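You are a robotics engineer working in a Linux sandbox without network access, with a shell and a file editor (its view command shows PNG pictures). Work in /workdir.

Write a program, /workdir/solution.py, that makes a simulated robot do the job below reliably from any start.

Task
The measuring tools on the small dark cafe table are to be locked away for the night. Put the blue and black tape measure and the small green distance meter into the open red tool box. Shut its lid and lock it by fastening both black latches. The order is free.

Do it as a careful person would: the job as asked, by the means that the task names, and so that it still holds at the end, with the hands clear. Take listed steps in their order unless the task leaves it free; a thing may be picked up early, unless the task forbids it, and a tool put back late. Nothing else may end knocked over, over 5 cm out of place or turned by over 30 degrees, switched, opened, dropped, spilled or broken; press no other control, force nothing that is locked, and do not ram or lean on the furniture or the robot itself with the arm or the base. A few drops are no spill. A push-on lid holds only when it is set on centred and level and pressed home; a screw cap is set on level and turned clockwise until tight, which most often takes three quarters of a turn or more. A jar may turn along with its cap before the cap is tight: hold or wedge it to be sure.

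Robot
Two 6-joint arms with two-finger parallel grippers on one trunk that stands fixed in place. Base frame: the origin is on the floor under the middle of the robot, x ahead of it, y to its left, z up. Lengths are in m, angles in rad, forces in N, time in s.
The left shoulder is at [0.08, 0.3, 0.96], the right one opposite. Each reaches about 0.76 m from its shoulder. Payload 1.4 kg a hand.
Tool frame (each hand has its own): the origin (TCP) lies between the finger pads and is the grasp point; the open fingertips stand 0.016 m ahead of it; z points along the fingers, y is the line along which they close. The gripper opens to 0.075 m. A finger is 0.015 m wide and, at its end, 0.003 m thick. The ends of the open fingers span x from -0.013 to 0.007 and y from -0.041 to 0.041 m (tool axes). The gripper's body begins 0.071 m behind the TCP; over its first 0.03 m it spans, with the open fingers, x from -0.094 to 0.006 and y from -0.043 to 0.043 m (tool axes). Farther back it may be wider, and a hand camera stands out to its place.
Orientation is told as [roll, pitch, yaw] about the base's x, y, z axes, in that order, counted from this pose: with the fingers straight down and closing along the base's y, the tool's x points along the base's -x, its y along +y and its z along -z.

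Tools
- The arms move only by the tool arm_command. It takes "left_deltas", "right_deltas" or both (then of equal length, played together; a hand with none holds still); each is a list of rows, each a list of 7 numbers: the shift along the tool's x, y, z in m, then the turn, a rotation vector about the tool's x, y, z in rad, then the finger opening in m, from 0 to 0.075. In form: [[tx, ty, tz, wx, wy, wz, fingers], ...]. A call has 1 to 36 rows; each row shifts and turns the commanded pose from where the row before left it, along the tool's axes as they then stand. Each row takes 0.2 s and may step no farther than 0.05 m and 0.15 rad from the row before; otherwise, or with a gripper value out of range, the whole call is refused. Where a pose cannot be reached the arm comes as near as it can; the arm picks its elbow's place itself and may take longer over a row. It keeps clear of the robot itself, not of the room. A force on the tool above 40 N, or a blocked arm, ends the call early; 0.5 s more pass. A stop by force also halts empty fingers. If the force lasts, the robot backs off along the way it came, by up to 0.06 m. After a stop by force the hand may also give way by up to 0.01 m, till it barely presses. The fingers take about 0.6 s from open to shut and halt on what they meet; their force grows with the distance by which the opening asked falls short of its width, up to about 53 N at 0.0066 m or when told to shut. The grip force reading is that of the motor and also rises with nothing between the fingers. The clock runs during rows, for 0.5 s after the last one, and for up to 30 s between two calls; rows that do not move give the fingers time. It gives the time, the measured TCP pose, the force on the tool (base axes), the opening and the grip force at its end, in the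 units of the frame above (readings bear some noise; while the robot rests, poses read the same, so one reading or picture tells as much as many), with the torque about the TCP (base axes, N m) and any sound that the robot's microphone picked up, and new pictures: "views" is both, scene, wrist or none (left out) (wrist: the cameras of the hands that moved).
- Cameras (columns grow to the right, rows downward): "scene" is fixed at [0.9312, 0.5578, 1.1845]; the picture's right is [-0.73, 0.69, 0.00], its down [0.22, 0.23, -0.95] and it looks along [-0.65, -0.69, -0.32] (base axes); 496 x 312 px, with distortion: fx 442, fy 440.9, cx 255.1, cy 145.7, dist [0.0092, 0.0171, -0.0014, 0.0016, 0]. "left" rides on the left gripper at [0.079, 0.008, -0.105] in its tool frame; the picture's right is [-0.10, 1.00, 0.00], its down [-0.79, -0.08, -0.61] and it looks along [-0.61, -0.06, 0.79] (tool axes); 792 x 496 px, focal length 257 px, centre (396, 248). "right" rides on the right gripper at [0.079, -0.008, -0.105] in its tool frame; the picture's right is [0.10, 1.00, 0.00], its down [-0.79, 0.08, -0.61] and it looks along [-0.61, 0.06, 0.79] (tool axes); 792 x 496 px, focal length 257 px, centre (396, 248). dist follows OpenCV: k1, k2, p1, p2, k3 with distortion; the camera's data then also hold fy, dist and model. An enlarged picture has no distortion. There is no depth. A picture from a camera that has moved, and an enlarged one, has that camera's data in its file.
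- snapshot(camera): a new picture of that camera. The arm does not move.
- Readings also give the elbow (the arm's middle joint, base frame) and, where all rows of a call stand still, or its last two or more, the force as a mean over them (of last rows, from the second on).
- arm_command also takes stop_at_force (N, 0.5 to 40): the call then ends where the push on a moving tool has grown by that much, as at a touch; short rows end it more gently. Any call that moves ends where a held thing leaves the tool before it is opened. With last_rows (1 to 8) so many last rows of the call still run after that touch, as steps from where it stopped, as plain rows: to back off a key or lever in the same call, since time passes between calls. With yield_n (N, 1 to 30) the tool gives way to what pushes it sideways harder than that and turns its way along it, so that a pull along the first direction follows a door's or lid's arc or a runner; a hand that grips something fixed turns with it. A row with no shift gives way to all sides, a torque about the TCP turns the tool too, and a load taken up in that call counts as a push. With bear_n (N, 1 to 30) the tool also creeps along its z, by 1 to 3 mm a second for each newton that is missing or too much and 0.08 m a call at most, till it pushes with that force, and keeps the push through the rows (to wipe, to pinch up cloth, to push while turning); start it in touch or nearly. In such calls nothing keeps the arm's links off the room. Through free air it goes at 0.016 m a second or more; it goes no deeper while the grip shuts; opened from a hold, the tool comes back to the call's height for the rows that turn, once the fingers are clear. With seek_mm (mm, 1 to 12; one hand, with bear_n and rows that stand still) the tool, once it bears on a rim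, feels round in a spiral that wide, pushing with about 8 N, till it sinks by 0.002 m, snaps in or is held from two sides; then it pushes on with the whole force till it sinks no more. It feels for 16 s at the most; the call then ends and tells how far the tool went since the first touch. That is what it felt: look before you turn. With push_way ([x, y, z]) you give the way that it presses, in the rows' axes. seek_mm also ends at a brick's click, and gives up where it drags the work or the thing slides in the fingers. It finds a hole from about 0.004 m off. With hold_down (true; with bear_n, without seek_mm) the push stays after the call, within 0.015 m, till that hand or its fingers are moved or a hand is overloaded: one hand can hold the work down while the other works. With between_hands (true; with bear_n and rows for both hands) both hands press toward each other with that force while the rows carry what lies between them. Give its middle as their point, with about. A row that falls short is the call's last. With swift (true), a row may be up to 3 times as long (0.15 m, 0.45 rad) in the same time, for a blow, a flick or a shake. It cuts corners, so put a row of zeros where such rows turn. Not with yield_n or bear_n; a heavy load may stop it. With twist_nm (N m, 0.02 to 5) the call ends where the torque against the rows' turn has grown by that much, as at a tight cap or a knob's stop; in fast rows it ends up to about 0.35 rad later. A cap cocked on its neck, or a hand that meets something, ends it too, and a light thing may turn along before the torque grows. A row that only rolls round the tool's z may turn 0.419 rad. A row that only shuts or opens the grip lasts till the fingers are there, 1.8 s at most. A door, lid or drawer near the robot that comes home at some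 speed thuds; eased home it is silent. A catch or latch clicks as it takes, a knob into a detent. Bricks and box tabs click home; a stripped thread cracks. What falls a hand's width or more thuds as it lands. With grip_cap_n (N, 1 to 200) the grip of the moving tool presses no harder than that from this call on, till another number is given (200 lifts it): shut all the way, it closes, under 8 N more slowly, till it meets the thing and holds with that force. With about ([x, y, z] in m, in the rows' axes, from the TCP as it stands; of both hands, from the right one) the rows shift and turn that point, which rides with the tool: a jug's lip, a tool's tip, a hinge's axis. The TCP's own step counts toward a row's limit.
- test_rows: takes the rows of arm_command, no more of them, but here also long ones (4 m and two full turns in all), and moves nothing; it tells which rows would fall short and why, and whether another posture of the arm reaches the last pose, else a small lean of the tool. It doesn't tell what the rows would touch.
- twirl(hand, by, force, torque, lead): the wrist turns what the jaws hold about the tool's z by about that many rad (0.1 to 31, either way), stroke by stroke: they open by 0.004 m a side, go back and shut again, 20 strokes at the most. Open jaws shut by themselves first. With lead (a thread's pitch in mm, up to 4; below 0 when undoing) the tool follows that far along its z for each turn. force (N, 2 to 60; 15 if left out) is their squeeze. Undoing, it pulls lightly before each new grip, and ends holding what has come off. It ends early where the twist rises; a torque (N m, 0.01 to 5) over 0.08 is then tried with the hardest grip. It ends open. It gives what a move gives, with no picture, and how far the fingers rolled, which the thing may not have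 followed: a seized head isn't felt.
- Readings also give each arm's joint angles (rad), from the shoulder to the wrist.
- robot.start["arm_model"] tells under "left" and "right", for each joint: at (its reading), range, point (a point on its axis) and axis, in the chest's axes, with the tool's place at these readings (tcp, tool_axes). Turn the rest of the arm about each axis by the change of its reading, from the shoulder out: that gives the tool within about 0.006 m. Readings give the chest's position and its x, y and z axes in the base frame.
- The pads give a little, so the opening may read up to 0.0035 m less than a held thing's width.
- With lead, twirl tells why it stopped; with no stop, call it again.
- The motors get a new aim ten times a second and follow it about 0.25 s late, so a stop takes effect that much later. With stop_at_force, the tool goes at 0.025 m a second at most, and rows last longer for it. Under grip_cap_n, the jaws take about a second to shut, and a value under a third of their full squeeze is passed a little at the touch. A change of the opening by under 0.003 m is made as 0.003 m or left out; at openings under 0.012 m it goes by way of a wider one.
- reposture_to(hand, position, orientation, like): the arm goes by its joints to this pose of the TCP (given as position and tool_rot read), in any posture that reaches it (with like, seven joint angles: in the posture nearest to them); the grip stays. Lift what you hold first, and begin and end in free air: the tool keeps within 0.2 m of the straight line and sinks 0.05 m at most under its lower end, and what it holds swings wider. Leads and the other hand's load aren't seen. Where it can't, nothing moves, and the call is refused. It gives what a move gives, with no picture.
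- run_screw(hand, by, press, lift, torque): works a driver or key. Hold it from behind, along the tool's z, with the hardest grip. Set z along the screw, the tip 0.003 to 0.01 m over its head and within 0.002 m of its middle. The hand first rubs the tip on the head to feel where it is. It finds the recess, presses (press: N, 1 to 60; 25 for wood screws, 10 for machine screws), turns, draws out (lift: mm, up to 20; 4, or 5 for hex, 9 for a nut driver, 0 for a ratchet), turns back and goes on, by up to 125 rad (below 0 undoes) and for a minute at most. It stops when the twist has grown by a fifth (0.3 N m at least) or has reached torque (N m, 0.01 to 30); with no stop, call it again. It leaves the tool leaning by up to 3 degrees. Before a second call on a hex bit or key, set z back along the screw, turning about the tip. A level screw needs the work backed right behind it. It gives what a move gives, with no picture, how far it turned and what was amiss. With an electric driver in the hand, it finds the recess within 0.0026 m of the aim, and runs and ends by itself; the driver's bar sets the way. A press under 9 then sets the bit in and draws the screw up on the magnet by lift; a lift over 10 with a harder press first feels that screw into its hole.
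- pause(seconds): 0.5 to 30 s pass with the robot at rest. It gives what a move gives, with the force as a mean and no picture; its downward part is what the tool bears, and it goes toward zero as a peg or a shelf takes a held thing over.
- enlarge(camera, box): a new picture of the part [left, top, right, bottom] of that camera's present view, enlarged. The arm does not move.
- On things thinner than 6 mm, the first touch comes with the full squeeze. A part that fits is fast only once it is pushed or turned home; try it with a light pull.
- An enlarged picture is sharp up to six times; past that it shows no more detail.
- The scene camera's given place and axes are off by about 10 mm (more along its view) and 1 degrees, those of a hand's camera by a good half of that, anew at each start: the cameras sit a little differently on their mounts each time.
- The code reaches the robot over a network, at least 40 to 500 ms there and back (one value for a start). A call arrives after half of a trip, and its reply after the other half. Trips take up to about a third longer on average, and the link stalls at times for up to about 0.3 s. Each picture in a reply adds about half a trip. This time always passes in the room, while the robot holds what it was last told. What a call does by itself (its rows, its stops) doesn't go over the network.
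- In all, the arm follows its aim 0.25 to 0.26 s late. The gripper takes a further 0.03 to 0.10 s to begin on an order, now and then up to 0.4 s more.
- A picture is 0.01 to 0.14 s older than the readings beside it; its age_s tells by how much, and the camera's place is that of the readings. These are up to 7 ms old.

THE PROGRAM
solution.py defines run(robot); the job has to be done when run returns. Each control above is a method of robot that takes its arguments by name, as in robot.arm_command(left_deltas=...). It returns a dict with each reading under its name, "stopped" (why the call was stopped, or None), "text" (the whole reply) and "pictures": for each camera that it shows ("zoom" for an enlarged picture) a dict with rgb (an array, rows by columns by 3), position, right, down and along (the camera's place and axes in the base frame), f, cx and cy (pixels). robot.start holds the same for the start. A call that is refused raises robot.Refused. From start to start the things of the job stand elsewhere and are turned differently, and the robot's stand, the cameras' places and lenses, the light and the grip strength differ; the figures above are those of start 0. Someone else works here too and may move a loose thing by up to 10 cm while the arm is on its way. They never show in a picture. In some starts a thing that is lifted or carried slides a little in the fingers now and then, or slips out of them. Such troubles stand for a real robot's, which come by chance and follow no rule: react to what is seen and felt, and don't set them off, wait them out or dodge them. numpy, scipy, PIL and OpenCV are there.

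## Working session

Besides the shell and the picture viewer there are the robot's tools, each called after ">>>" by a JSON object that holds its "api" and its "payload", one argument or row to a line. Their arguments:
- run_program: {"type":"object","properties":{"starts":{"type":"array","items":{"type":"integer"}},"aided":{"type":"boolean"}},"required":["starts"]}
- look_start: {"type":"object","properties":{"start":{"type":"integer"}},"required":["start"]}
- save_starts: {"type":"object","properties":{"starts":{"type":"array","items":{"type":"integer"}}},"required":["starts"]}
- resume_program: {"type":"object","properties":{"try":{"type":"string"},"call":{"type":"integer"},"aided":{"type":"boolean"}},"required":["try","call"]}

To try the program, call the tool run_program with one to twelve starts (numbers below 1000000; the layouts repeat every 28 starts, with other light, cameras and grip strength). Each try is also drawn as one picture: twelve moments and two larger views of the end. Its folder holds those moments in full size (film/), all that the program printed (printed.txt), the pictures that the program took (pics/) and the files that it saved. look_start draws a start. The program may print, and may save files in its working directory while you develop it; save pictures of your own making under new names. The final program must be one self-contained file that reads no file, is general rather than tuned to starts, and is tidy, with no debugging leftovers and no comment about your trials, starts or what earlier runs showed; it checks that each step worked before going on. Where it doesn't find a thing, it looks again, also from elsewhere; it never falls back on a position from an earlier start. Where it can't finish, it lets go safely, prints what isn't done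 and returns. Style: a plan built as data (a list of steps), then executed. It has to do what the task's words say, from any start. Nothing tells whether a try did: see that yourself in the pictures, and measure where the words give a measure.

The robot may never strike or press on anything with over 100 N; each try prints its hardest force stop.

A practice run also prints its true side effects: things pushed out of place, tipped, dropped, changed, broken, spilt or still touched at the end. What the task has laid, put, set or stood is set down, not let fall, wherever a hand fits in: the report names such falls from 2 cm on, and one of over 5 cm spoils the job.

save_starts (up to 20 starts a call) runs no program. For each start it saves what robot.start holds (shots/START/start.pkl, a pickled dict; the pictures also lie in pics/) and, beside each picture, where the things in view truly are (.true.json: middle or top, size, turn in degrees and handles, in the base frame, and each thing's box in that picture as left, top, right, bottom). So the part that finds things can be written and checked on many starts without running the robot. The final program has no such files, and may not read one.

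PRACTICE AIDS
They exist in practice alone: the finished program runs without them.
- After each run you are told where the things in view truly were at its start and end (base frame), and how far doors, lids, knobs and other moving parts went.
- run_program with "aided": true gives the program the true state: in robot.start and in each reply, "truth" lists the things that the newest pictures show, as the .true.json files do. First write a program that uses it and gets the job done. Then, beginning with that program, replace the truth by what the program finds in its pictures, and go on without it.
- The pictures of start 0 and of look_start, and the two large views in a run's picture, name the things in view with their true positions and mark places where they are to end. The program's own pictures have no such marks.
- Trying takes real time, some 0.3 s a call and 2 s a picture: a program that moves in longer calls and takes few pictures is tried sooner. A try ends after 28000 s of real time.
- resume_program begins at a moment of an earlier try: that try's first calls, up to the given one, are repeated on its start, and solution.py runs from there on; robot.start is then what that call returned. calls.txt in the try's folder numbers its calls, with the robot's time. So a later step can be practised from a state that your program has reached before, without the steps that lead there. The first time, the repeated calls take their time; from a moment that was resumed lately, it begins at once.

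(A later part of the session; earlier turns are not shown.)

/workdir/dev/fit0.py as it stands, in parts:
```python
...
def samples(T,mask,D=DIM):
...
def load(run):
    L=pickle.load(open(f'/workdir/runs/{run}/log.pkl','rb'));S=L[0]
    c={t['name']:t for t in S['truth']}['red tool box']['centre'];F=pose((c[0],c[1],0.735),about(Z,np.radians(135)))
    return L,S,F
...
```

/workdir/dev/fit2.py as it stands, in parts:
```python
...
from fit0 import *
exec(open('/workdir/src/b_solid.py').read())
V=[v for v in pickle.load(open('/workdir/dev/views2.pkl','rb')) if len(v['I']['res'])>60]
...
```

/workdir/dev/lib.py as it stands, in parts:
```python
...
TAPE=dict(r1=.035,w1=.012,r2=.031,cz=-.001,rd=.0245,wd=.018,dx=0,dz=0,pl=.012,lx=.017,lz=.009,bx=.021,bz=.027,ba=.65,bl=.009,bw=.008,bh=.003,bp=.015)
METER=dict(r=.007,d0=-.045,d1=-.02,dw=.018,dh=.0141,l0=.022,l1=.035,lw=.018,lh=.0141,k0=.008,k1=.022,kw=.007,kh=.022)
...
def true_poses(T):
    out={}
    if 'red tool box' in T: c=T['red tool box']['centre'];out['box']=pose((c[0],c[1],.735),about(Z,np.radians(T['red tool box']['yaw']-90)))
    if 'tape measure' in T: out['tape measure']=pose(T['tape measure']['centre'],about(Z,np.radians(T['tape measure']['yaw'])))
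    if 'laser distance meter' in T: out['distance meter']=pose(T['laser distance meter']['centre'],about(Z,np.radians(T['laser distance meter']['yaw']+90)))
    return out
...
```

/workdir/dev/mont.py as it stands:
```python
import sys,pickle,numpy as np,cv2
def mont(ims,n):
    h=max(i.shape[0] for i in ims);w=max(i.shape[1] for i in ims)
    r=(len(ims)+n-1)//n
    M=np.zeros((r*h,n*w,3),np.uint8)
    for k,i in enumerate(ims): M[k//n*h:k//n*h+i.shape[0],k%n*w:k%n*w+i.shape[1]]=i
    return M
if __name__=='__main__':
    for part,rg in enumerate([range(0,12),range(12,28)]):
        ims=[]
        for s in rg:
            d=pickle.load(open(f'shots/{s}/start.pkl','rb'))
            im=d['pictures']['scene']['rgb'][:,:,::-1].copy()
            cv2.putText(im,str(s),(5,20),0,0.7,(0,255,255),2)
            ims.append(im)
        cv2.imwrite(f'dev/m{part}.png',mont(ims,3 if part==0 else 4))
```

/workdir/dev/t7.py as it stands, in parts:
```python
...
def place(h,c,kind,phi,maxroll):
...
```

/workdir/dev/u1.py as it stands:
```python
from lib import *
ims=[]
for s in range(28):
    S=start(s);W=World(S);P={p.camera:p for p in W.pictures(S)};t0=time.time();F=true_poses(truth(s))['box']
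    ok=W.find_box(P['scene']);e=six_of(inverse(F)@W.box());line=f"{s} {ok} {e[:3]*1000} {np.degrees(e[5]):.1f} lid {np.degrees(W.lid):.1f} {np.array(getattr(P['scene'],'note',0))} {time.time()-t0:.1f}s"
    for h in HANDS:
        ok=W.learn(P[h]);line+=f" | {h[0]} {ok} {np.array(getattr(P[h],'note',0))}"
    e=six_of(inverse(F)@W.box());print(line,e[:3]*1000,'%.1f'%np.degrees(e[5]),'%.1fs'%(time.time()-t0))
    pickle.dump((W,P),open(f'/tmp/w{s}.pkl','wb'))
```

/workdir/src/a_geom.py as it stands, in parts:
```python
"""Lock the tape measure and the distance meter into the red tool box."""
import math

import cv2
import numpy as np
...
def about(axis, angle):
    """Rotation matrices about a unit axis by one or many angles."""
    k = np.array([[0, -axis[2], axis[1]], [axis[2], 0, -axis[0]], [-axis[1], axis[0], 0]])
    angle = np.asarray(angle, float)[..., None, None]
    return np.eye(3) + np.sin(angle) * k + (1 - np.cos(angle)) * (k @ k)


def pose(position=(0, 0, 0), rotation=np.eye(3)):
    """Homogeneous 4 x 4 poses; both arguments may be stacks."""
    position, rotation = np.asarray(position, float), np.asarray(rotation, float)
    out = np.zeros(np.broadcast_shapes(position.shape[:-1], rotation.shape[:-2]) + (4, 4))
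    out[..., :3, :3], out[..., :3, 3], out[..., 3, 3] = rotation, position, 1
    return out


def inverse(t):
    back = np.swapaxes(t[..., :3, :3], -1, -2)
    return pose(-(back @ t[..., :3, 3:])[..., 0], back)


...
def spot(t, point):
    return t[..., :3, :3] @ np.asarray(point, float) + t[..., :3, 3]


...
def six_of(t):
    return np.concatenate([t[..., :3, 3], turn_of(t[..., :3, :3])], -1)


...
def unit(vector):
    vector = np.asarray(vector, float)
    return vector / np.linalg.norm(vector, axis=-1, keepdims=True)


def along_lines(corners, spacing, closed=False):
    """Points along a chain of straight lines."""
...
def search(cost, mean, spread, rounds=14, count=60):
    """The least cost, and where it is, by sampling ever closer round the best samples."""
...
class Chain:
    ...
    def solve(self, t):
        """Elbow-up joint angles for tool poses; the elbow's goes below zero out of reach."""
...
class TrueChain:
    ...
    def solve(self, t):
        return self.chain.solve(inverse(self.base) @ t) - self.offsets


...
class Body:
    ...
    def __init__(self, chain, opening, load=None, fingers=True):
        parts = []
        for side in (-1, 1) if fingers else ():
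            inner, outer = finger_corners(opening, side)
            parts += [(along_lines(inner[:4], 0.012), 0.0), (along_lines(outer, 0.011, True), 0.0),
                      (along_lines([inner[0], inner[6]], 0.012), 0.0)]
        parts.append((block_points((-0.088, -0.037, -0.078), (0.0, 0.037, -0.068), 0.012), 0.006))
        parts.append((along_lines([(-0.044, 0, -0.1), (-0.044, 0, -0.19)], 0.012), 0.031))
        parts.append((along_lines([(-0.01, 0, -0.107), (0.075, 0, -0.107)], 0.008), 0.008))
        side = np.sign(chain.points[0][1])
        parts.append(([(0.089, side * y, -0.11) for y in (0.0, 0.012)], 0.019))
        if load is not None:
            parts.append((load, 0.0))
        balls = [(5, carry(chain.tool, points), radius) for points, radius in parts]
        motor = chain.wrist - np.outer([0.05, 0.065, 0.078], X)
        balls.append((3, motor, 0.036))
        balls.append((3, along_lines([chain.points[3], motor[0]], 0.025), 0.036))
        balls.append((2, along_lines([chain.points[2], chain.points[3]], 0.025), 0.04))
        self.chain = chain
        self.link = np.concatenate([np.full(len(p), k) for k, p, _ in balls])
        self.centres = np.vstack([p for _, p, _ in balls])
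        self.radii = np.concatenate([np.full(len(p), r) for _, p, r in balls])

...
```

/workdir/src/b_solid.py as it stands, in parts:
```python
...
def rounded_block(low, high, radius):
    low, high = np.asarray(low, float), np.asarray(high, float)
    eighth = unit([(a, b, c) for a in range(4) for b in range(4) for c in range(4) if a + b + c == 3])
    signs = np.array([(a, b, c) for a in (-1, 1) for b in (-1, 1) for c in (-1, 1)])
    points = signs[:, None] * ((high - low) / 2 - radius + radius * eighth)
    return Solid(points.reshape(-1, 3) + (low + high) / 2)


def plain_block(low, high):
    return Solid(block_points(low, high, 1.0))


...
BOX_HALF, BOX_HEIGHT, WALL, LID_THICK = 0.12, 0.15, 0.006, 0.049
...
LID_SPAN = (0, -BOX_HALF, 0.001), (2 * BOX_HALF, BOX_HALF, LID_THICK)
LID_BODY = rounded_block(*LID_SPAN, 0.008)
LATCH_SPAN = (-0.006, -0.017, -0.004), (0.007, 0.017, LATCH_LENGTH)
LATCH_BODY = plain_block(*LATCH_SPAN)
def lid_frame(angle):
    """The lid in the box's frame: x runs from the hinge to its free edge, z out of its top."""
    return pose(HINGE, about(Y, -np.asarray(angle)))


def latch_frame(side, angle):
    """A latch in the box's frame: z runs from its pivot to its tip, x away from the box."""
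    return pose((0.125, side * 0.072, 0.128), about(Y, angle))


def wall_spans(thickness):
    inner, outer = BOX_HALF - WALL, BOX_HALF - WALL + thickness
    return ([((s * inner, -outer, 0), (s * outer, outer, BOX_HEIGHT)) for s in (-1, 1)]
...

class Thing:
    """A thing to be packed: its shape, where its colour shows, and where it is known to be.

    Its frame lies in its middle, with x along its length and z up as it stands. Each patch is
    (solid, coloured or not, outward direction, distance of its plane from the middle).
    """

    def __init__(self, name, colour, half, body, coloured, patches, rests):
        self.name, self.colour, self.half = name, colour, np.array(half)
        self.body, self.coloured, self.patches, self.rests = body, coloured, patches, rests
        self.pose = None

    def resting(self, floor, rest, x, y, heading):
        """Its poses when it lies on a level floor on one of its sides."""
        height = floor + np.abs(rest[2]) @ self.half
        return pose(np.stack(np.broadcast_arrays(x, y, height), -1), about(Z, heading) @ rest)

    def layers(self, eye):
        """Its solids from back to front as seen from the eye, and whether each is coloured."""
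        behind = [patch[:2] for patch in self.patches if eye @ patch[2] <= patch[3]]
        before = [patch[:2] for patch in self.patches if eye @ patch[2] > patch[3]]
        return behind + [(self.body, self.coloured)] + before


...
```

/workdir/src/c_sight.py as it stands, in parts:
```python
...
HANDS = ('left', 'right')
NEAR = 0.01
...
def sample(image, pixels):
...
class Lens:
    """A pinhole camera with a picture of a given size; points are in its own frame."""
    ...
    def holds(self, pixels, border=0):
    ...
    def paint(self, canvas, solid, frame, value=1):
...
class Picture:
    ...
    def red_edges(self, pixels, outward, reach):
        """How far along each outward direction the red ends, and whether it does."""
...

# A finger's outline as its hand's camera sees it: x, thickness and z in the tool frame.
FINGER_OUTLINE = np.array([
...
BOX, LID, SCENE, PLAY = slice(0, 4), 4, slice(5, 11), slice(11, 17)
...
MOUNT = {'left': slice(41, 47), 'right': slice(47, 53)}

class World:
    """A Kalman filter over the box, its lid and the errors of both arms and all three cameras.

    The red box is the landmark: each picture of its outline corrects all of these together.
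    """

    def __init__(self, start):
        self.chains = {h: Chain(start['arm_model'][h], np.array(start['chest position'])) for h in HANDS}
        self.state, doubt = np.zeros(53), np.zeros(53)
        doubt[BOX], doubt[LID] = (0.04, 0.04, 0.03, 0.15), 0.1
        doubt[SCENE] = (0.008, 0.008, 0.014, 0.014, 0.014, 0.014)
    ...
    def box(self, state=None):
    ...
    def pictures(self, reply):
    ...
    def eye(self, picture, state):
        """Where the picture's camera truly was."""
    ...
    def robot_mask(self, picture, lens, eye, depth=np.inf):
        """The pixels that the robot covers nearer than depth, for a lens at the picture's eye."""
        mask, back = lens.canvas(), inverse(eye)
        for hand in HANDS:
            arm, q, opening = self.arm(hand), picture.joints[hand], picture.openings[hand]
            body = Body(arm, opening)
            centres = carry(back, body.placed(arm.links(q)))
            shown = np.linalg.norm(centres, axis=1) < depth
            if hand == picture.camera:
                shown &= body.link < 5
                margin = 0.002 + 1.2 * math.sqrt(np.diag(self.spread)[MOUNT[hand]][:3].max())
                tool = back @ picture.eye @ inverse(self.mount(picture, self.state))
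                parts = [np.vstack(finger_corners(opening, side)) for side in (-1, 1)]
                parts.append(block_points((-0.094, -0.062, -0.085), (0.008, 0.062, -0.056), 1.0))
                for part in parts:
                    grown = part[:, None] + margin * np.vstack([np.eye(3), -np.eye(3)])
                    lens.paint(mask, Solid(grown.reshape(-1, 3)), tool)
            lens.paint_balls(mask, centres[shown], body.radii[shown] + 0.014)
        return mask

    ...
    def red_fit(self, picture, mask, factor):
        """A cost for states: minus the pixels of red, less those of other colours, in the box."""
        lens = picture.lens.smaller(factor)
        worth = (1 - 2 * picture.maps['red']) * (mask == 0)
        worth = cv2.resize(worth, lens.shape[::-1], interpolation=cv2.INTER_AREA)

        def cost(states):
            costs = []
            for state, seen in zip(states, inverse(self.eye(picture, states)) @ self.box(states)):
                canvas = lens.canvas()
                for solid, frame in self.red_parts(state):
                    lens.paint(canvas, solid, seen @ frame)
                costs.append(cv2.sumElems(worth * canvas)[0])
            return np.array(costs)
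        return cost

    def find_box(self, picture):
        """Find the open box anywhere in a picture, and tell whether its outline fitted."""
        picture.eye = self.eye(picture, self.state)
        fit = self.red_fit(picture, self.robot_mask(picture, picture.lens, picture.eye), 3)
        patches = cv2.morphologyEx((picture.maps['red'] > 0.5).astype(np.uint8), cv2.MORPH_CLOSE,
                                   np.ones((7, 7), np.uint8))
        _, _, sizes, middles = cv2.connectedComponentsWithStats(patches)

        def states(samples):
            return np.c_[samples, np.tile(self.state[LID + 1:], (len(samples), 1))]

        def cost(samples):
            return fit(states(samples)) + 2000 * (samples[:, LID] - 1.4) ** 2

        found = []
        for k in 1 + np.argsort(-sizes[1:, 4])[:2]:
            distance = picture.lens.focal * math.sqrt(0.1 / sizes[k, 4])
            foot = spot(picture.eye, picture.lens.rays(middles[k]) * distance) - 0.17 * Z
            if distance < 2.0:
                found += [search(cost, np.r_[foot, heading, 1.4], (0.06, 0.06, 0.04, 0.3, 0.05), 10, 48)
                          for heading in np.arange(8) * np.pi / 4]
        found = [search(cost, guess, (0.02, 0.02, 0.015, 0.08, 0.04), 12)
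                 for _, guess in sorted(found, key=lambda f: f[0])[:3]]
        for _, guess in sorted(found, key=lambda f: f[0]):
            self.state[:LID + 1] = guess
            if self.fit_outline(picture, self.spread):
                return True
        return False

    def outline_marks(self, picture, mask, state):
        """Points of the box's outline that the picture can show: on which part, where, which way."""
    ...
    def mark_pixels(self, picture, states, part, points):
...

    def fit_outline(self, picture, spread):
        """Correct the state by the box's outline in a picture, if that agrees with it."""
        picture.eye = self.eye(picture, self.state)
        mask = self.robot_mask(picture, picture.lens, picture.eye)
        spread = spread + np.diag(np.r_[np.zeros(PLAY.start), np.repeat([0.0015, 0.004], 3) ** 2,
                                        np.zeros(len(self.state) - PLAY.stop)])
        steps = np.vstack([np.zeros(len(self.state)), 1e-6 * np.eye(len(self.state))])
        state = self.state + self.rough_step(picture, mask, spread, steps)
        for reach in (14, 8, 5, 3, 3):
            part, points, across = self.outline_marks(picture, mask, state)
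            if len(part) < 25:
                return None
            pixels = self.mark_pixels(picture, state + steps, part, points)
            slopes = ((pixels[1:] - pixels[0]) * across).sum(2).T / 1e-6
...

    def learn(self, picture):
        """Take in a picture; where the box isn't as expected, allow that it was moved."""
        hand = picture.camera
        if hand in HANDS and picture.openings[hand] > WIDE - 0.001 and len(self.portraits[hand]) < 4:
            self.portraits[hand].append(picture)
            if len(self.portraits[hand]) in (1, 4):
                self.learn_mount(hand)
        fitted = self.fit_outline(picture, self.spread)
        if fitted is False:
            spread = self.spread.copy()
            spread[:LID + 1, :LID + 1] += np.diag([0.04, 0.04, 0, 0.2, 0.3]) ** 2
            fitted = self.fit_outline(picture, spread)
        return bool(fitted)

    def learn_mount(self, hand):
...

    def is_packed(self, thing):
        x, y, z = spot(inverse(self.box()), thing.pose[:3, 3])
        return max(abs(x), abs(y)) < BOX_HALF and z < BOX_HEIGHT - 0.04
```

View /workdir/dev/m.png

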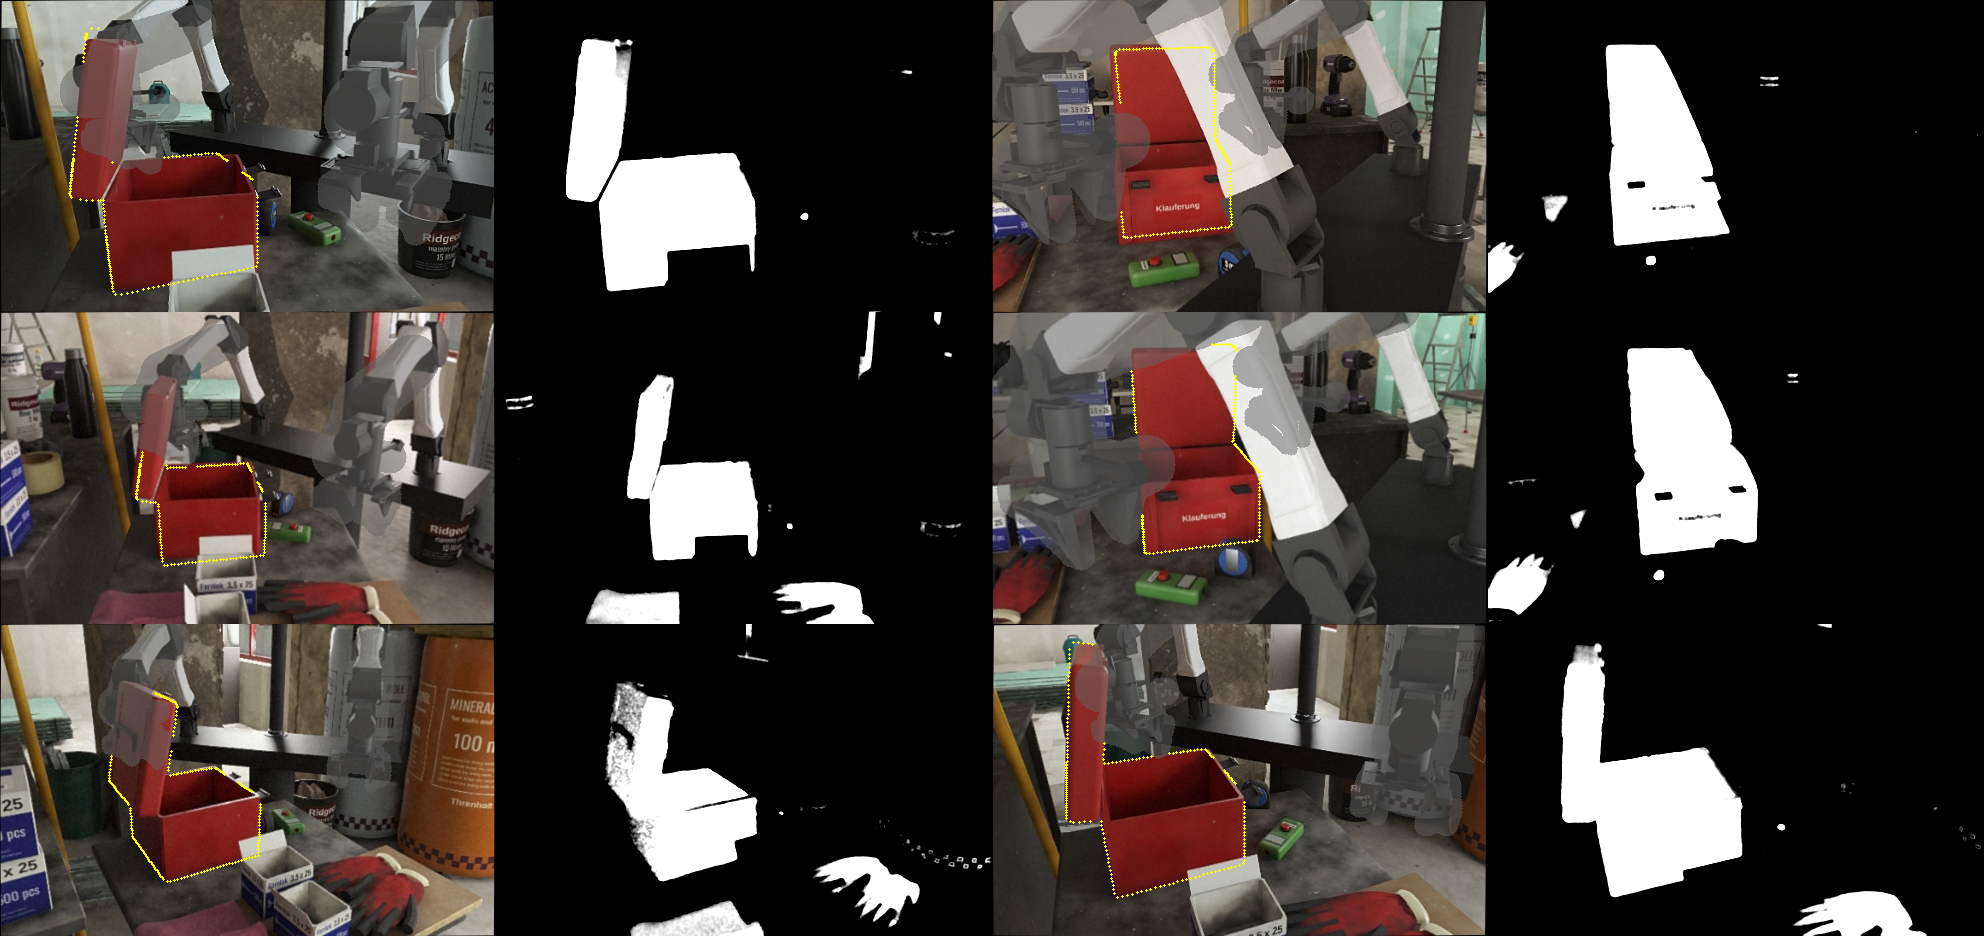

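```bash
cd /workdir; python3 - <<'E'
s=open('src/a_geom.py').read()
s=s.replace('''        self.chain = chain
        self.link =''','''        balls.append((1, along_lines([chain.points[1], chain.points[2]], 0.035), 0.04))
        self.chain = chain
        self.link =''')
open('src/a_geom.py','w').write(s)
s=open('src/c_sight.py').read()
s=s.replace("worth = (1 - 2 * picture.maps['red']) * (mask == 0)","worth = (1 - picture.maps['red']) * (mask == 0) - picture.maps['red']")
s=s.replace('''        mask = self.robot_mask(picture, picture.lens, picture.eye)
        spread =''','''        mask = self.robot_mask(picture, picture.lens, picture.eye,
                               np.linalg.norm(spot(self.box(), 0.2 * Z) - picture.eye[:3, 3]) + 0.05)
        spread =''')
s=s.replace('''            shown = np.linalg.norm(centres, axis=1) < depth
''','''            shown = np.linalg.norm(centres, axis=1) < depth
''')
open('src/c_sight.py','w').write(s)
E
cd dev; python3 u1.py | cut -c1-190
```

```text
0 True [7.79 4.42 1.96] 0.0 lid 77.8 [219.     0.82   1.15] 0.4s | l True [32.    1.    4.01] | r True [36.    1.    3.46] [3.83 1.08 1.73] 0.3 0.6s
1 True [12.05 -1.73 -6.76] -0.1 lid 78.2 [202.     0.76   0.95] 0.6s | l True [54.    1.    5.64] | r True [44.   1.   1.6] [10.43  0.49 -5.56] -0.2 0.8s
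2 True [ 9.24 26.48 -8.45] 1.7 lid 79.3 [223.     0.61   4.57] 0.4s | l True [35.    0.69  2.95] | r True [50.    0.86  2.99] [13.64 17.59 -6.47] 1.3 0.6s
3 True [-7.77 -4.85 -2.18] 1.1 lid 78.3 [105.     0.93   0.55] 0.4s | l True [60.    1.    1.63] | r True [51.    0.96  6.53] [3.85 2.67 0.2 ] 0.3 0.6s
4 True [-4.33 -4.86  6.36] 1.2 lid 77.4 [214.     0.95   0.28] 0.4s | l True [54.    1.    2.15] | r True [43.    1.    1.36] [ 3.02 -1.78  2.96] 0.7 0.6s
5 True [-15.4    0.61   2.5 ] 0.7 lid 77.6 [214.     0.75   2.54] 0.4s | l False 0 | r True [76.    0.92  1.88] [-8.57 -3.53  2.24] 0.2 0.6s
6 True [ 5.4   7.26 14.64] -0.2 lid 78.9 [110.     0.94   1.44] 0.4s | l False 0 | r True [29.    1.    0.46] [ 5.61  7.49 13.97] -0.1 0.6s
7 True [ -4.37   4.44 -18.51] 0.1 lid 77.9 [120.     0.92   1.74] 0.4s | l True [35.    1.    0.26] | r True [37.  1.  1.] [ -2.37   2.89 -13.45] 0.1 0.6s
8 False [-13.02  44.66 -17.98] 0.1 lid 80.5 [238.     0.49   6.72] 0.5s | l True [48.    0.77  1.9 ] | r True [45.    1.    6.93] [-28.14   2.16 -24.26] -1.5 0.7s
9 True [-0.72 -0.46 -5.75] 0.2 lid 78.2 [217.     0.91   2.12] 0.4s | l True [32.    1.    0.72] | r True [36.    1.    1.76] [ 1.96  4.39 -5.9 ] 0.1 0.6s
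10 True [-11.39  -8.83  10.47] 0.7 lid 77.8 [212.     0.89   0.45] 0.4s | l True [49.   1.   0.9] | r True [62.    0.98  3.3 ] [-0.25 -2.17  5.35] -0.1 0.6s
11 True [-6.73  5.52 10.22] 0.0 lid 78.6 [122.     0.93   1.19] 0.4s | l True [30.    1.   13.15] | r True [34.    1.    2.98] [-7.72 -0.32  9.2 ] 0.5 0.6s
12 True [10.07  7.21  8.79] 0.4 lid 77.5 [212.     0.84   0.37] 0.4s | l True [59.    1.    4.25] | r True [75.    0.93  2.6 ] [6.46 2.41 4.62] 0.4 0.6s
13 True [-14.43  -3.94  -3.48] 0.2 lid 77.4 [134.     0.92   1.81] 0.4s | l True [37.    0.7   1.06] | r True [68.    1.    5.06] [-3.84  3.85 -2.77] -0.5 0.6s
14 True [ -7.2  -16.87 -27.99] 0.0 lid 80.9 [67.    0.93  0.13] 0.4s | l True [60.    1.    3.39] | r True [66.    1.    1.29] [ -3.27  -5.08 -11.8 ] -0.3 0.6s
15 True [ 22.19  18.5  -20.22] -1.4 lid 78.6 [223.     0.72   1.87] 0.4s | l True [40.    1.    4.83] | r True [60.    1.    3.06] [  7.51  11.08 -11.98] -0.6 0.6s
16 True [0.25 6.02 2.19] 0.5 lid 78.3 [216.     0.75   1.26] 0.6s | l True [27.    1.    0.84] | r True [34.    1.    0.21] [1.23 4.89 0.87] 0.4 0.8s
17 True [ -1.92   0.86 -10.66] 0.4 lid 79.3 [110.     0.92   1.25] 0.4s | l True [36.    0.94  0.42] | r True [67.    1.    0.78] [ 2.   -1.76 -7.21] 0.4 0.6s
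18 True [ 10.18 -12.79   6.42] 0.1 lid 78.4 [130.     0.92   0.67] 0.4s | l True [32.    0.75  3.45] | r True [37.    0.97  3.48] [  8.11 -10.05   1.9 ] 0.0 0.6s
19 True [-8.51 -2.79 -4.5 ] 1.2 lid 77.8 [215.     0.79   0.55] 0.4s | l True [37.    1.    1.06] | r True [35.    1.    4.54] [-1.19 -0.01 -4.78] 0.5 0.6s
20 True [ -4.11  -7.83 -25.35] -178.8 lid 79.9 [70.    0.89  0.73] 0.4s | l True [33.    0.97  0.75] | r True [61.   1.   2.9] [ -3.59  -5.85 -13.35] -179.1 0.6s
21 True [ 0.91  1.17 -3.67] -0.0 lid 78.5 [128.     0.93   1.08] 0.4s | l True [50.    1.    1.48] | r True [42.    1.    1.75] [-1.01  1.24 -3.37] -0.0 0.6s
22 True [ -1.76  33.54 -14.23] 1.1 lid 78.0 [213.     0.89   3.1 ] 0.4s | l True [33.    1.    2.01] | r True [67.    0.94  7.27] [-6.26  9.39 -5.82] 1.2 0.6s
23 True [-3.82  9.79  5.9 ] -0.5 lid 77.8 [226.     0.74   4.17] 0.6s | l True [75.    1.    4.58] | r True [39.    0.9   5.95] [2.84 9.32 1.89] -0.9 0.8s
24 True [-7.72 12.07  0.16] -0.5 lid 78.5 [119.     1.     0.21] 0.4s | l True [32.    1.    3.81] | r True [33.    1.    1.57] [-2.27 14.46 -0.23] -1.0 0.6s
25 True [25.82 13.75  0.52] -1.0 lid 77.3 [216.     0.91   3.4 ] 0.4s | l True [48.    0.9   1.33] | r True [70.    1.    3.74] [ 7.35  4.61 -0.26] -0.1 0.6s
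26 True [ 4.44  4.87 -3.05] -0.0 lid 77.7 [220.     0.79   0.08] 0.4s | l True [36.    1.    1.43] | r True [53.    0.98  2.12] [ 7.58  6.03 -2.84] -0.4 0.6s
27 True [ 6.87 -4.99  7.32] 0.1 lid 77.9 [214.     0.89   1.67] 0.4s | l False 0 | r True [71.    0.92  1.62] [ 6.12 -5.48  5.54] 0.0 0.6s
```

```bash
cd /workdir; python3 - <<'E'
s=open('src/c_sight.py').read()
s=s.replace("worth = (1 - picture.maps['red']) * (mask == 0) - picture.maps['red']","worth = 0.6 * (1 - picture.maps['red']) * (mask == 0) - picture.maps['red']")
s=s.replace('''            return fit(states(samples)) + 2000 * (samples[:, LID] - 1.4) ** 2
''','''            turned_away = np.cos(samples[:, 3] - np.arctan2(samples[:, 1], samples[:, 0])) > 0.2
            return fit(states(samples)) + 2000 * (samples[:, LID] - 1.4) ** 2 + 500 * turned_away
''')
s=s.replace("for heading in np.arange(8) * np.pi / 4]","for heading in np.linspace(0.5, 1.5, 7) * np.pi]")
s=s.replace('''        for _, guess in sorted(found, key=lambda f: f[0]):
            self.state[:LID + 1] = guess
            if self.fit_outline(picture, self.spread):
                return True
        return False
''','''        fits = [self.fit_outline(picture, states(guess[None])[0], self.spread) for _, guess in found]
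        return self.adopt(picture, max(fits, key=lambda fit: fit.share, default=NO_FIT))
''')
s=s.replace('''    def fit_outline(self, picture, spread):
        """Correct the state by the box's outline in a picture, if that agrees with it."""
        picture.eye = self.eye(picture, self.state)
        mask = self.robot_mask(picture, picture.lens, picture.eye,
                               np.linalg.norm(spot(self.box(), 0.2 * Z) - picture.eye[:3, 3]) + 0.05)
''','''    def fit_outline(self, picture, before, spread):
        """A state, corrected by the box's outline in a picture."""
        picture.eye = self.eye(picture, before)
        depth = np.linalg.norm(spot(self.box(before), 0.2 * Z) - picture.eye[:3, 3])
        mask = self.robot_mask(picture, picture.lens, picture.eye, depth + 0.05)
''')
a=s.index("        spread = spread + np.diag(np.r_[np.zeros(PLAY.start)");b=s.index("    def learn(self, picture):")
s=s[:a]+'''        spread = spread.copy()
        spread[PLAY, PLAY] = np.diag(np.repeat([0.0015, 0.004], 3) ** 2)
        steps = np.vstack([np.zeros(len(before)), 1e-6 * np.eye(len(before))])
        state = before + self.rough_step(picture, mask, before + steps, spread)
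        for reach in (14, 8, 5, 3, 3):
            part, points, across = self.outline_marks(picture, mask, state)
            if len(part) < 25:
                return NO_FIT
            pixels = self.mark_pixels(picture, state + steps, part, points)
            slopes = ((pixels[1:] - pixels[0]) * across).sum(2).T / 1e-6
            misses, found = picture.red_edges(pixels[0], across, reach)
            misses, left = misses + slopes @ (state - before), np.zeros(len(part))
            for _ in range(5):
                weights = found / (1 + (left / max(0.6, reach / 5)) ** 2) / max(1.0, reach / 4) ** 2
                after = np.linalg.solve(np.eye(len(state)) + spread @ (slopes.T * weights) @ slopes, spread)
                step = after @ slopes.T @ (weights * misses)
                left = misses - slopes @ step
            state = before + step
        surprise = step @ np.linalg.solve(spread, step)
        picture.note = (len(part), (found & (np.abs(left) < 1.2)).mean(), surprise)
        return Fit((found & (np.abs(left) < 1.2)).mean() * (surprise < 40), state, (after + after.T) / 2)

    def adopt(self, picture, fit):
        if fit.share < 0.55:
            return False
        picture.eye = self.eye(picture, fit.state)
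        self.state, self.spread = fit.state, fit.spread
        self.state[PLAY], self.spread[PLAY], self.spread[:, PLAY] = 0, 0, 0
        return True

    def rough_step(self, picture, mask, states, spread):
        """The change of the first state that best covers the red, where the doubt is wide."""
        seen = inverse(self.eye(picture, states)) @ self.box(states)
        slopes = np.c_[six_of(inverse(seen[0]) @ seen[1:]), states[1:, LID] - states[0, LID]].T / 1e-6
        doubt = slopes @ spread @ slopes.T
        if np.diag(doubt)[3:].max() < 0.012 ** 2 and np.diag(doubt)[:3].max() < 0.005 ** 2:
            return 0.0
        gain = spread @ slopes.T @ np.linalg.solve(doubt, np.linalg.cholesky(doubt))
        fit = self.red_fit(picture, mask, 4)
        return gain @ search(lambda z: fit(states[0] + z @ gain.T) + 3 * (z ** 2).sum(1),
                             np.zeros(7), np.full(7, 1.3), 16)[1]

'''+s[b:]
s=s.replace('''        fitted = self.fit_outline(picture, self.spread)
        if fitted is False:
            spread = self.spread.copy()
            spread[:LID + 1, :LID + 1] += np.diag([0.04, 0.04, 0, 0.2, 0.3]) ** 2
            fitted = self.fit_outline(picture, spread)
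        return bool(fitted)
''','''        fit = self.fit_outline(picture, self.state, self.spread)
        if fit.share < 0.7 and fit is not NO_FIT:
            spread = self.spread.copy()
            spread[:LID + 1, :LID + 1] += np.diag([0.04, 0.04, 0, 0.2, 0.3]) ** 2
            moved = self.fit_outline(picture, self.state, spread)
            fit = moved if moved.share > fit.share + 0.15 else fit
        return self.adopt(picture, fit)
''')
s=s.replace('''

class World:''','''Fit = namedtuple('Fit', 'share state spread')
NO_FIT = Fit(0.0, None, None)


class World:''')
s=s.replace('''    def is_packed(self, thing):''','''    def close_up(self, picture, thing, point, span, grain):
        """The thing's colour round a point, square on; its lens, its eye, and what isn't hidden."""
        ahead = point - picture.eye[:3, 3]
        depth, size = np.linalg.norm(ahead), int(span / grain)
        across = unit(np.cross(picture.eye[:3, 1], ahead))
        eye = pose(picture.eye[:3, 3], np.c_[across, np.cross(ahead / depth, across), ahead / depth])
        lens = Lens(depth / grain, ((size - 1) / 2,) * 2, (size, size))
        rays = lens.rays(np.mgrid[:size, :size].T.reshape(-1, 2)) @ eye[:3, :3].T
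        local = rays @ picture.eye[:3, :3]
        pixels = picture.lens.pixels(local)
        shown = picture.lens.holds(pixels, 2) & (local[:, 2] > NEAR)
        solids = [(wall, self.box()) for wall in WALL_BODIES]
        solids.append((LID_BLOCK, self.box() @ lid_frame(self.lid)))
        solids += [(LATCH_BODY, self.box() @ latch_frame(*latch)) for latch in self.latches.items()]
        solids += [(other.hull, other.pose) for other in self.things
                   if other is not thing and other.pose is not None]
        for solid, frame in solids:
            entry = solid.entry(spot(inverse(frame), eye[:3, 3]), rays @ frame[:3, :3])
            shown &= eye[2, 3] + np.minimum(entry, 9.0) * rays[:, 2] < point[2] - 0.005
        shown = shown.reshape(size, size) & (self.robot_mask(picture, lens, eye, depth) == 0)
        colour = sample(picture.maps[thing.colour], pixels.reshape(size, size, 2))
        return CloseUp(lens, eye, colour, shown)

    def is_packed(self, thing):''')
open('src/c_sight.py','w').write(s)
s=open('src/a_geom.py').read()
s=s.replace("import math\n","import math\nfrom collections import namedtuple\n")
open('src/a_geom.py','w').write(s)
s=open('src/b_solid.py').read()
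s=s.replace("LID_BODY = rounded_block(*LID_SPAN, 0.008)","LID_BODY, LID_BLOCK = rounded_block(*LID_SPAN, 0.008), plain_block(*LID_SPAN)")
s=s.replace('''

class Thing:''','''

WALL_BODIES = [plain_block(*span) for span in wall_spans(WALL)]


class Thing:''')
s=s.replace("        self.pose = None\n","        self.hull, self.pose = plain_block(-self.half, self.half), None\n")
open('src/b_solid.py','w').write(s)
s=open('src/c_sight.py').read()
s=s.replace('''# A finger's outline as''','''class CloseUp:
    """A small square picture of one colour, against which poses of a thing are tried."""

    def __init__(self, lens, eye, colour, shown):
        self.lens, self.eye, self.colour, self.shown = lens, eye, colour * shown, shown
        self.worth = ((1 - 2 * colour) * shown).astype(np.float32)

    def drawn(self, thing, place):
        seen, canvas = inverse(self.eye) @ place, self.lens.canvas()
        for solid, coloured in thing.layers(inverse(seen)[:3, 3]):
            self.lens.paint(canvas, solid, seen, coloured)
        return canvas

    def costs(self, thing, places):
        return np.array([cv2.sumElems(self.worth * self.drawn(thing, place))[0] for place in places])

    def agreement(self, thing, place):
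        """The overlap of the drawn colour with the seen, and how much of it shows, in square mm."""
        canvas = self.drawn(thing, place) * self.shown
        near = cv2.dilate(canvas, np.ones((15, 15), np.uint8))
        both = (canvas * self.colour).sum()
        grain = np.linalg.norm(place[:3, 3] - self.eye[:3, 3]) / self.lens.focal * 1000
        return 2 * both / max(canvas.sum() + (near * self.colour).sum(), 1), canvas.sum() * grain ** 2


# A finger's outline as''')
open('src/c_sight.py','w').write(s)
E
cd dev; python3 u1.py | cut -c1-60 | paste - -
cat > u3.py <<'E'
from lib import *
out=[]
for run in ('005_start0','005_start2','005_start7'):
    L=pickle.load(open(f'/workdir/runs/{run}/log.pkl','rb'));S=L[0];W=World(S);TP=true_poses({t['name']:t for t in S['truth']})
    P={p.camera:p for p in W.pictures(S)};W.find_box(P['scene']);[W.learn(P[h]) for h in HANDS];pics=list(P.values())
    for r in L[1:]:
        for p in W.pictures(r):
            t0=time.time();pre=W.eye(p,W.state);B0=W.box();ok=W.learn(p);e=six_of(inverse(inverse(B0)@pre)@inverse(W.box())@p.eye)
            print(run[-1],p.camera[0],int(ok),np.array(getattr(p,'note',0)),'inn %.1f %.2f'%(np.linalg.norm(e[:3])*1000,np.degrees(np.linalg.norm(e[3:]))),'%.1fs'%(time.time()-t0),end=' ;  ' if len(pics)%3 else '\n')
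            if ok: pics.append(p);p.rel=inverse(W.box())@p.eye
    print('\n',six_of(inverse(TP['box'])@W.box())*1000,np.degrees(W.lid),[W.state[MOUNT[h]]*1000 for h in HANDS])
    for p in pics:
        if hasattr(p,'rel'): p.eye=W.box()@p.rel
    out.append((W,[p for p in pics if hasattr(p,'rel')],{k:W.box()@inverse(TP['box'])@v for k,v in TP.items()}))
pickle.dump(out,open('/tmp/cal.pkl','wb'))
E
python3 u3.py
```

```text
0 True [7.97 3.74 2.28] 0.0 lid 77.8 [219.     0.82   1.11] 	1 True [12.03 -3.36 -6.42] 0.0 lid 78.5 [212.     0.77   0.8
2 True [ 9.01 26.1  -8.27] 1.7 lid 79.3 [223.     0.61   4.5	3 True [-7.05 -5.21 -1.55] 1.1 lid 78.3 [105.     0.93   1.6
4 True [-4.26 -4.82  6.34] 1.2 lid 77.4 [214.     0.95   0.2	5 True [-13.51  -1.04   2.88] 0.6 lid 77.6 [214.     0.74   
6 True [ 5.59  7.65 14.62] -0.2 lid 78.8 [110.     0.94   1.	7 True [ -3.14   4.37 -17.6 ] 0.1 lid 78.0 [120.     0.92   
8 True [-11.44   9.91   4.91] 1.4 lid 77.8 [238.     0.49   	9 True [-0.5  -1.08 -5.52] 0.2 lid 78.2 [217.     0.91   2.2
10 True [-11.38  -9.74  11.  ] 0.7 lid 77.8 [212.     0.89  	11 True [-5.3   4.8  11.08] 0.0 lid 78.6 [122.     0.93   1.
12 True [10.08  6.61  9.23] 0.4 lid 77.5 [212.     0.84   0.	13 True [-14.4   -4.03  -2.52] 0.1 lid 78.8 [134.     0.92  
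14 True [ -6.07 -16.97 -27.1 ] 0.0 lid 81.0 [67.    0.93  0.	15 True [ 22.02  17.09 -19.2 ] -1.4 lid 78.6 [223.     0.73 
16 True [-0.08  5.55  2.67] 0.5 lid 78.3 [216.     0.75   1.	17 True [ -1.5    0.8  -10.54] 0.4 lid 79.3 [110.     0.92  
18 True [ 14.33 -13.33   8.64] 0.1 lid 78.6 [130.     0.92  	19 True [-8.41 -3.42 -4.13] 1.2 lid 77.8 [215.     0.79   0.
20 True [ -2.9   -7.58 -24.55] 0.8 lid 81.0 [59.    0.85  0.	21 True [ 1.92  0.89 -3.11] -0.1 lid 78.5 [128.     0.93   1
22 True [ -1.79  33.75 -14.35] 1.1 lid 78.0 [213.     0.89  	23 True [-4.16  8.49  6.97] -0.4 lid 77.8 [226.     0.74   3
24 True [-6.28 11.08  0.91] -0.5 lid 78.5 [119.    1.    3.6	25 True [25.63 12.89  1.18] -1.0 lid 77.3 [227.     0.63  14
26 True [ 4.59  4.89 -3.12] -0.0 lid 77.7 [220.     0.79   0	27 True [ 6.9  -6.12  8.18] 0.0 lid 77.9 [214.     0.89   1.
0 l 1 [122.     1.     1.27] inn 1.2 1.02 0.1s
0 l 1 [185.     0.98   3.66] inn 6.6 0.53 0.1s ;  0 l 1 [173.     0.96   2.5 ] inn 3.3 0.30 0.1s ;  0 l 1 [154.     1.     7.66] inn 5.8 1.10 0.0s
0 l 1 [104.     1.     0.86] inn 2.0 0.25 0.0s ;  0 l 1 [176.     0.98   1.57] inn 1.3 0.29 0.0s ;  0 l 1 [89.    0.98  2.23] inn 1.7 0.32 0.0s
0 l 1 [80.    0.96  2.32] inn 2.2 0.38 0.0s ;  0 l 1 [101.     0.52   0.11] inn 0.9 0.02 0.1s ;  0 l 1 [200.     0.87   5.16] inn 4.1 0.37 0.0s
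0 l 1 [116.     0.99   0.75] inn 0.9 0.20 0.0s ;  0 l 1 [62.    1.    1.08] inn 1.6 0.17 0.0s ;  
 [1.84 2.94 4.16 0.   0.   7.54] 77.71706546453528 [array([ 4.5 , -1.21,  5.84,  1.16, -0.88, -4.69]), array([-3.86,  1.95,  4.92,  0.54, -2.7 ,  0.98])]
2 l 1 [127.     0.89   5.28] inn 14.5 1.63 0.1s
2 l 1 [115.     0.94   0.9 ] inn 4.0 0.14 0.1s ;  2 l 1 [118.     1.     0.63] inn 3.1 0.13 0.2s ;  2 l 1 [185.    1.    9.8] inn 5.0 0.36 0.0s
2 l 1 [187.     0.97   1.2 ] inn 1.2 0.28 0.0s ;  2 l 1 [185.     0.89   1.1 ] inn 1.9 0.10 0.0s ;  2 l 1 [127.     0.88   0.19] inn 0.4 0.10 0.0s
2 l 1 [82.    0.87  0.77] inn 0.8 0.23 0.0s ;  2 l 1 [82.    0.95  1.17] inn 1.8 0.16 0.0s ;  2 l 0 0 inn 0.0 0.00 0.0s
2 l 1 [199.     0.99   1.38] inn 1.8 0.28 0.0s
2 l 1 [70.    1.    1.37] inn 1.9 0.15 0.0s ;  2 r 1 [53.    0.91  3.49] inn 6.9 0.88 0.1s ;  2 r 1 [93.    0.84  5.21] inn 6.9 0.89 0.0s
2 r 1 [129.     0.73   1.76] inn 2.7 0.38 0.1s ;  2 r 1 [170.     0.85   2.81] inn 3.0 0.37 0.0s ;  2 r 1 [115.     0.87   5.19] inn 3.9 0.26 0.0s
2 r 0 0 inn 0.0 0.00 0.0s ;  2 r 0 [125.     0.58  42.8 ] inn 0.0 0.00 0.1s ;  2 r 1 [85.    0.94  2.72] inn 2.8 0.32 0.0s ;  2 r 1 [105.     0.81   1.86] inn 1.1 0.43 0.0s ;  2 r 1 [176.     0.77   1.91] inn 1.3 0.39 0.0s
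2 r 0 [93.    0.59  0.49] inn 0.0 0.00 0.1s ;  2 r 1 [117.     0.71   1.68] inn 1.5 0.27 0.0s ;  
 [13.86 13.53  0.5   0.    0.    8.44] 78.04333621875647 [array([ 3.24, -1.94, -8.17, -2.11, -5.29, -5.21]), array([-1.67,  7.92,  0.82, -6.26, -2.3 , -2.17])]
7 l 1 [99.    0.97  2.18] inn 12.8 1.06 0.1s
7 l 1 [130.     0.99   2.53] inn 4.9 0.52 0.1s ;  7 l 1 [107.     0.99   1.17] inn 2.0 0.22 0.1s ;  7 l 1 [137.     0.91   1.39] inn 2.6 0.32 0.0s
7 l 1 [167.     0.95   1.59] inn 1.5 0.33 0.0s ;  7 l 1 [124.     1.     5.58] inn 1.7 0.58 0.0s ;  7 l 1 [117.     0.95   2.66] inn 2.6 0.28 0.0s
7 l 1 [185.     0.97   2.2 ] inn 2.2 0.33 0.0s ;  7 l 1 [146.     0.9    0.77] inn 1.7 0.17 0.0s ;  7 l 1 [170.     0.91   1.11] inn 0.8 0.24 0.0s
7 l 1 [46.    0.98  1.1 ] inn 1.1 0.22 0.0s ;  7 l 1 [60.    0.92  1.45] inn 1.9 0.16 0.0s ;  
 [-1.18  2.67 -6.14  0.    0.    0.39] 77.59081214057196 [array([ 2.53,  6.28, -4.13, -0.45,  5.81,  1.53]), array([-0.26,  1.04,  1.03, -1.04,  1.93, -1.46])]
```

```bash
cd /workdir/dev; cat > u4.py <<'E'
from lib import *
C=pickle.load(open('/tmp/cal.pkl','rb'));which=sys.argv[1];D=dict(TAPE if which=='t' else METER);make=tape_measure if which=='t' else distance_meter
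th=make(D);V=[]
for W,pics,TP in C:
    for t in W.things: t.pose=TP[t.name]
    me=[t for t in W.things if t.name==th.name][0]
    for p in pics:
        cu=W.close_up(p,me,me.pose[:3,3],0.14 if which=='m' else .1,0.0005);a,area=cu.agreement(th,me.pose)
        if cu.shown.mean()>0.6 and area>60: V.append([cu,me.pose,p])
print(len(V))
def refit(th):
    for v in V:
        best=[]
        for flip in ((0,np.pi) if which=='m' else (0,)):
            f=lambda x:pose(v[1][:3,3]+np.c_[x[:,:2],0*x[:,0]],about(Z,x[:,2]+flip)@v[1][:3,:3])
            c,x=search(lambda x:v[0].costs(th,f(x))+(x[:,2]/.05)**2*20,np.zeros(3),(.002,.002,.02),7,24);best.append((c,f(x[None])[0]))
        v[1]=min(best,key=lambda a:a[0])[1]
def total(D):
    t=make(D);return sum(v[0].costs(t,[v[1]])[0] for v in V)/len(V)
for it in range(4):
    refit(make(D));c0=total(D)
    for rep in range(2):
      for k in D:
        if k in('dh','lh'): continue
        st=(.05 if k=='ba' else .0005)
        for sg in(1,-1):
            for _ in range(6):
                try: c=total({**D,k:D[k]+sg*st})
                except Exception: break
                if c<c0-.3: D[k]+=sg*st;c0=c
                else: break
    print(c0,{k:round(v,4) for k,v in D.items()})
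th=make(D);ims=[]
for cu,P,p in V:
    H=p.lens.matrix@(inverse(p.eye)@cu.eye)[:3,:3]@np.linalg.inv(cu.lens.matrix)
    im=cv2.warpPerspective(p.rgb[:,:,::-1],H,cu.lens.shape,flags=cv2.INTER_LINEAR|cv2.WARP_INVERSE_MAP)
    o=np.dstack([cu.colour*255,cu.drawn(th,P)*160,(~cu.shown)*90]).astype(np.uint8);cv2.putText(o,'%.2f %d'%cu.agreement(th,P),(2,14),0,.5,(255,255,255))
    ims.append(cv2.resize(np.hstack([im,o]),(300,150),interpolation=cv2.INTER_AREA))
cv2.imwrite(f'm{which}.png',mont(ims[:25],5))
E
python3 u4.py t & python3 u4.py m; wait; python3 -c "
import cv2,numpy as np
cv2.imwrite('m.png',np.vstack([cv2.imread('mt.png'),cv2.imread('mm.png')[:300]]))"
```

```text
24
-2081.5721361264586 {'r1': 0.035, 'w1': 0.012, 'r2': 0.037, 'cz': 0.004, 'rd': 0.0275, 'wd': 0.0175, 'dx': -0.001, 'dz': 0, 'pl': 0.012, 'lx': 0.014, 'lz': 0.008, 'bx': 0.0215, 'bz': 0.0275, 'ba': 0.4, 'bl': 0.0095, 'bw': 0.0085, 'bh': 0.001, 'bp': 0.015}
-2180.9250638633966 {'r1': 0.035, 'w1': 0.012, 'r2': 0.039, 'cz': 0.0055, 'rd': 0.028, 'wd': 0.0175, 'dx': -0.001, 'dz': 0, 'pl': 0.012, 'lx': 0.014, 'lz': 0.008, 'bx': 0.0215, 'bz': 0.028, 'ba': 0.4, 'bl': 0.0095, 'bw': 0.0085, 'bh': 0.0015, 'bp': 0.015}
-2202.3446758041778 {'r1': 0.035, 'w1': 0.012, 'r2': 0.0395, 'cz': 0.006, 'rd': 0.028, 'wd': 0.0175, 'dx': -0.001, 'dz': 0, 'pl': 0.012, 'lx': 0.014, 'lz': 0.008, 'bx': 0.0215, 'bz': 0.028, 'ba': 0.4, 'bl': 0.0095, 'bw': 0.0085, 'bh': 0.0015, 'bp': 0.015}
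-2223.153409178058 {'r1': 0.035, 'w1': 0.012, 'r2': 0.0395, 'cz': 0.006, 'rd': 0.028, 'wd': 0.0175, 'dx': -0.001, 'dz': 0, 'pl': 0.012, 'lx': 0.014, 'lz': 0.008, 'bx': 0.0215, 'bz': 0.028, 'ba': 0.4, 'bl': 0.0095, 'bw': 0.0085, 'bh': 0.0015, 'bp': 0.015}
23
-10491.459920893545 {'r': 0.009, 'd0': -0.043, 'd1': -0.019, 'dw': 0.0205, 'dh': 0.0141, 'l0': 0.0245, 'l1': 0.0355, 'lw': 0.015, 'lh': 0.0141, 'k0': 0.003, 'k1': 0.024, 'kw': 0.0095, 'kh': 0.0245}
-10638.709200846113 {'r': 0.009, 'd0': -0.0425, 'd1': -0.0185, 'dw': 0.0205, 'dh': 0.0141, 'l0': 0.025, 'l1': 0.0355, 'lw': 0.015, 'lh': 0.0141, 'k0': 0.0035, 'k1': 0.024, 'kw': 0.0095, 'kh': 0.024}
-10696.76288741827 {'r': 0.009, 'd0': -0.0425, 'd1': -0.0185, 'dw': 0.0205, 'dh': 0.0141, 'l0': 0.0255, 'l1': 0.036, 'lw': 0.015, 'lh': 0.0141, 'k0': 0.0035, 'k1': 0.025, 'kw': 0.0095, 'kh': 0.023}
-10711.435832490091 {'r': 0.009, 'd0': -0.0425, 'd1': -0.018, 'dw': 0.0205, 'dh': 0.0141, 'l0': 0.0255, 'l1': 0.0365, 'lw': 0.015, 'lh': 0.0141, 'k0': 0.0035, 'k1': 0.025, 'kw': 0.0095, 'kh': 0.023}
```

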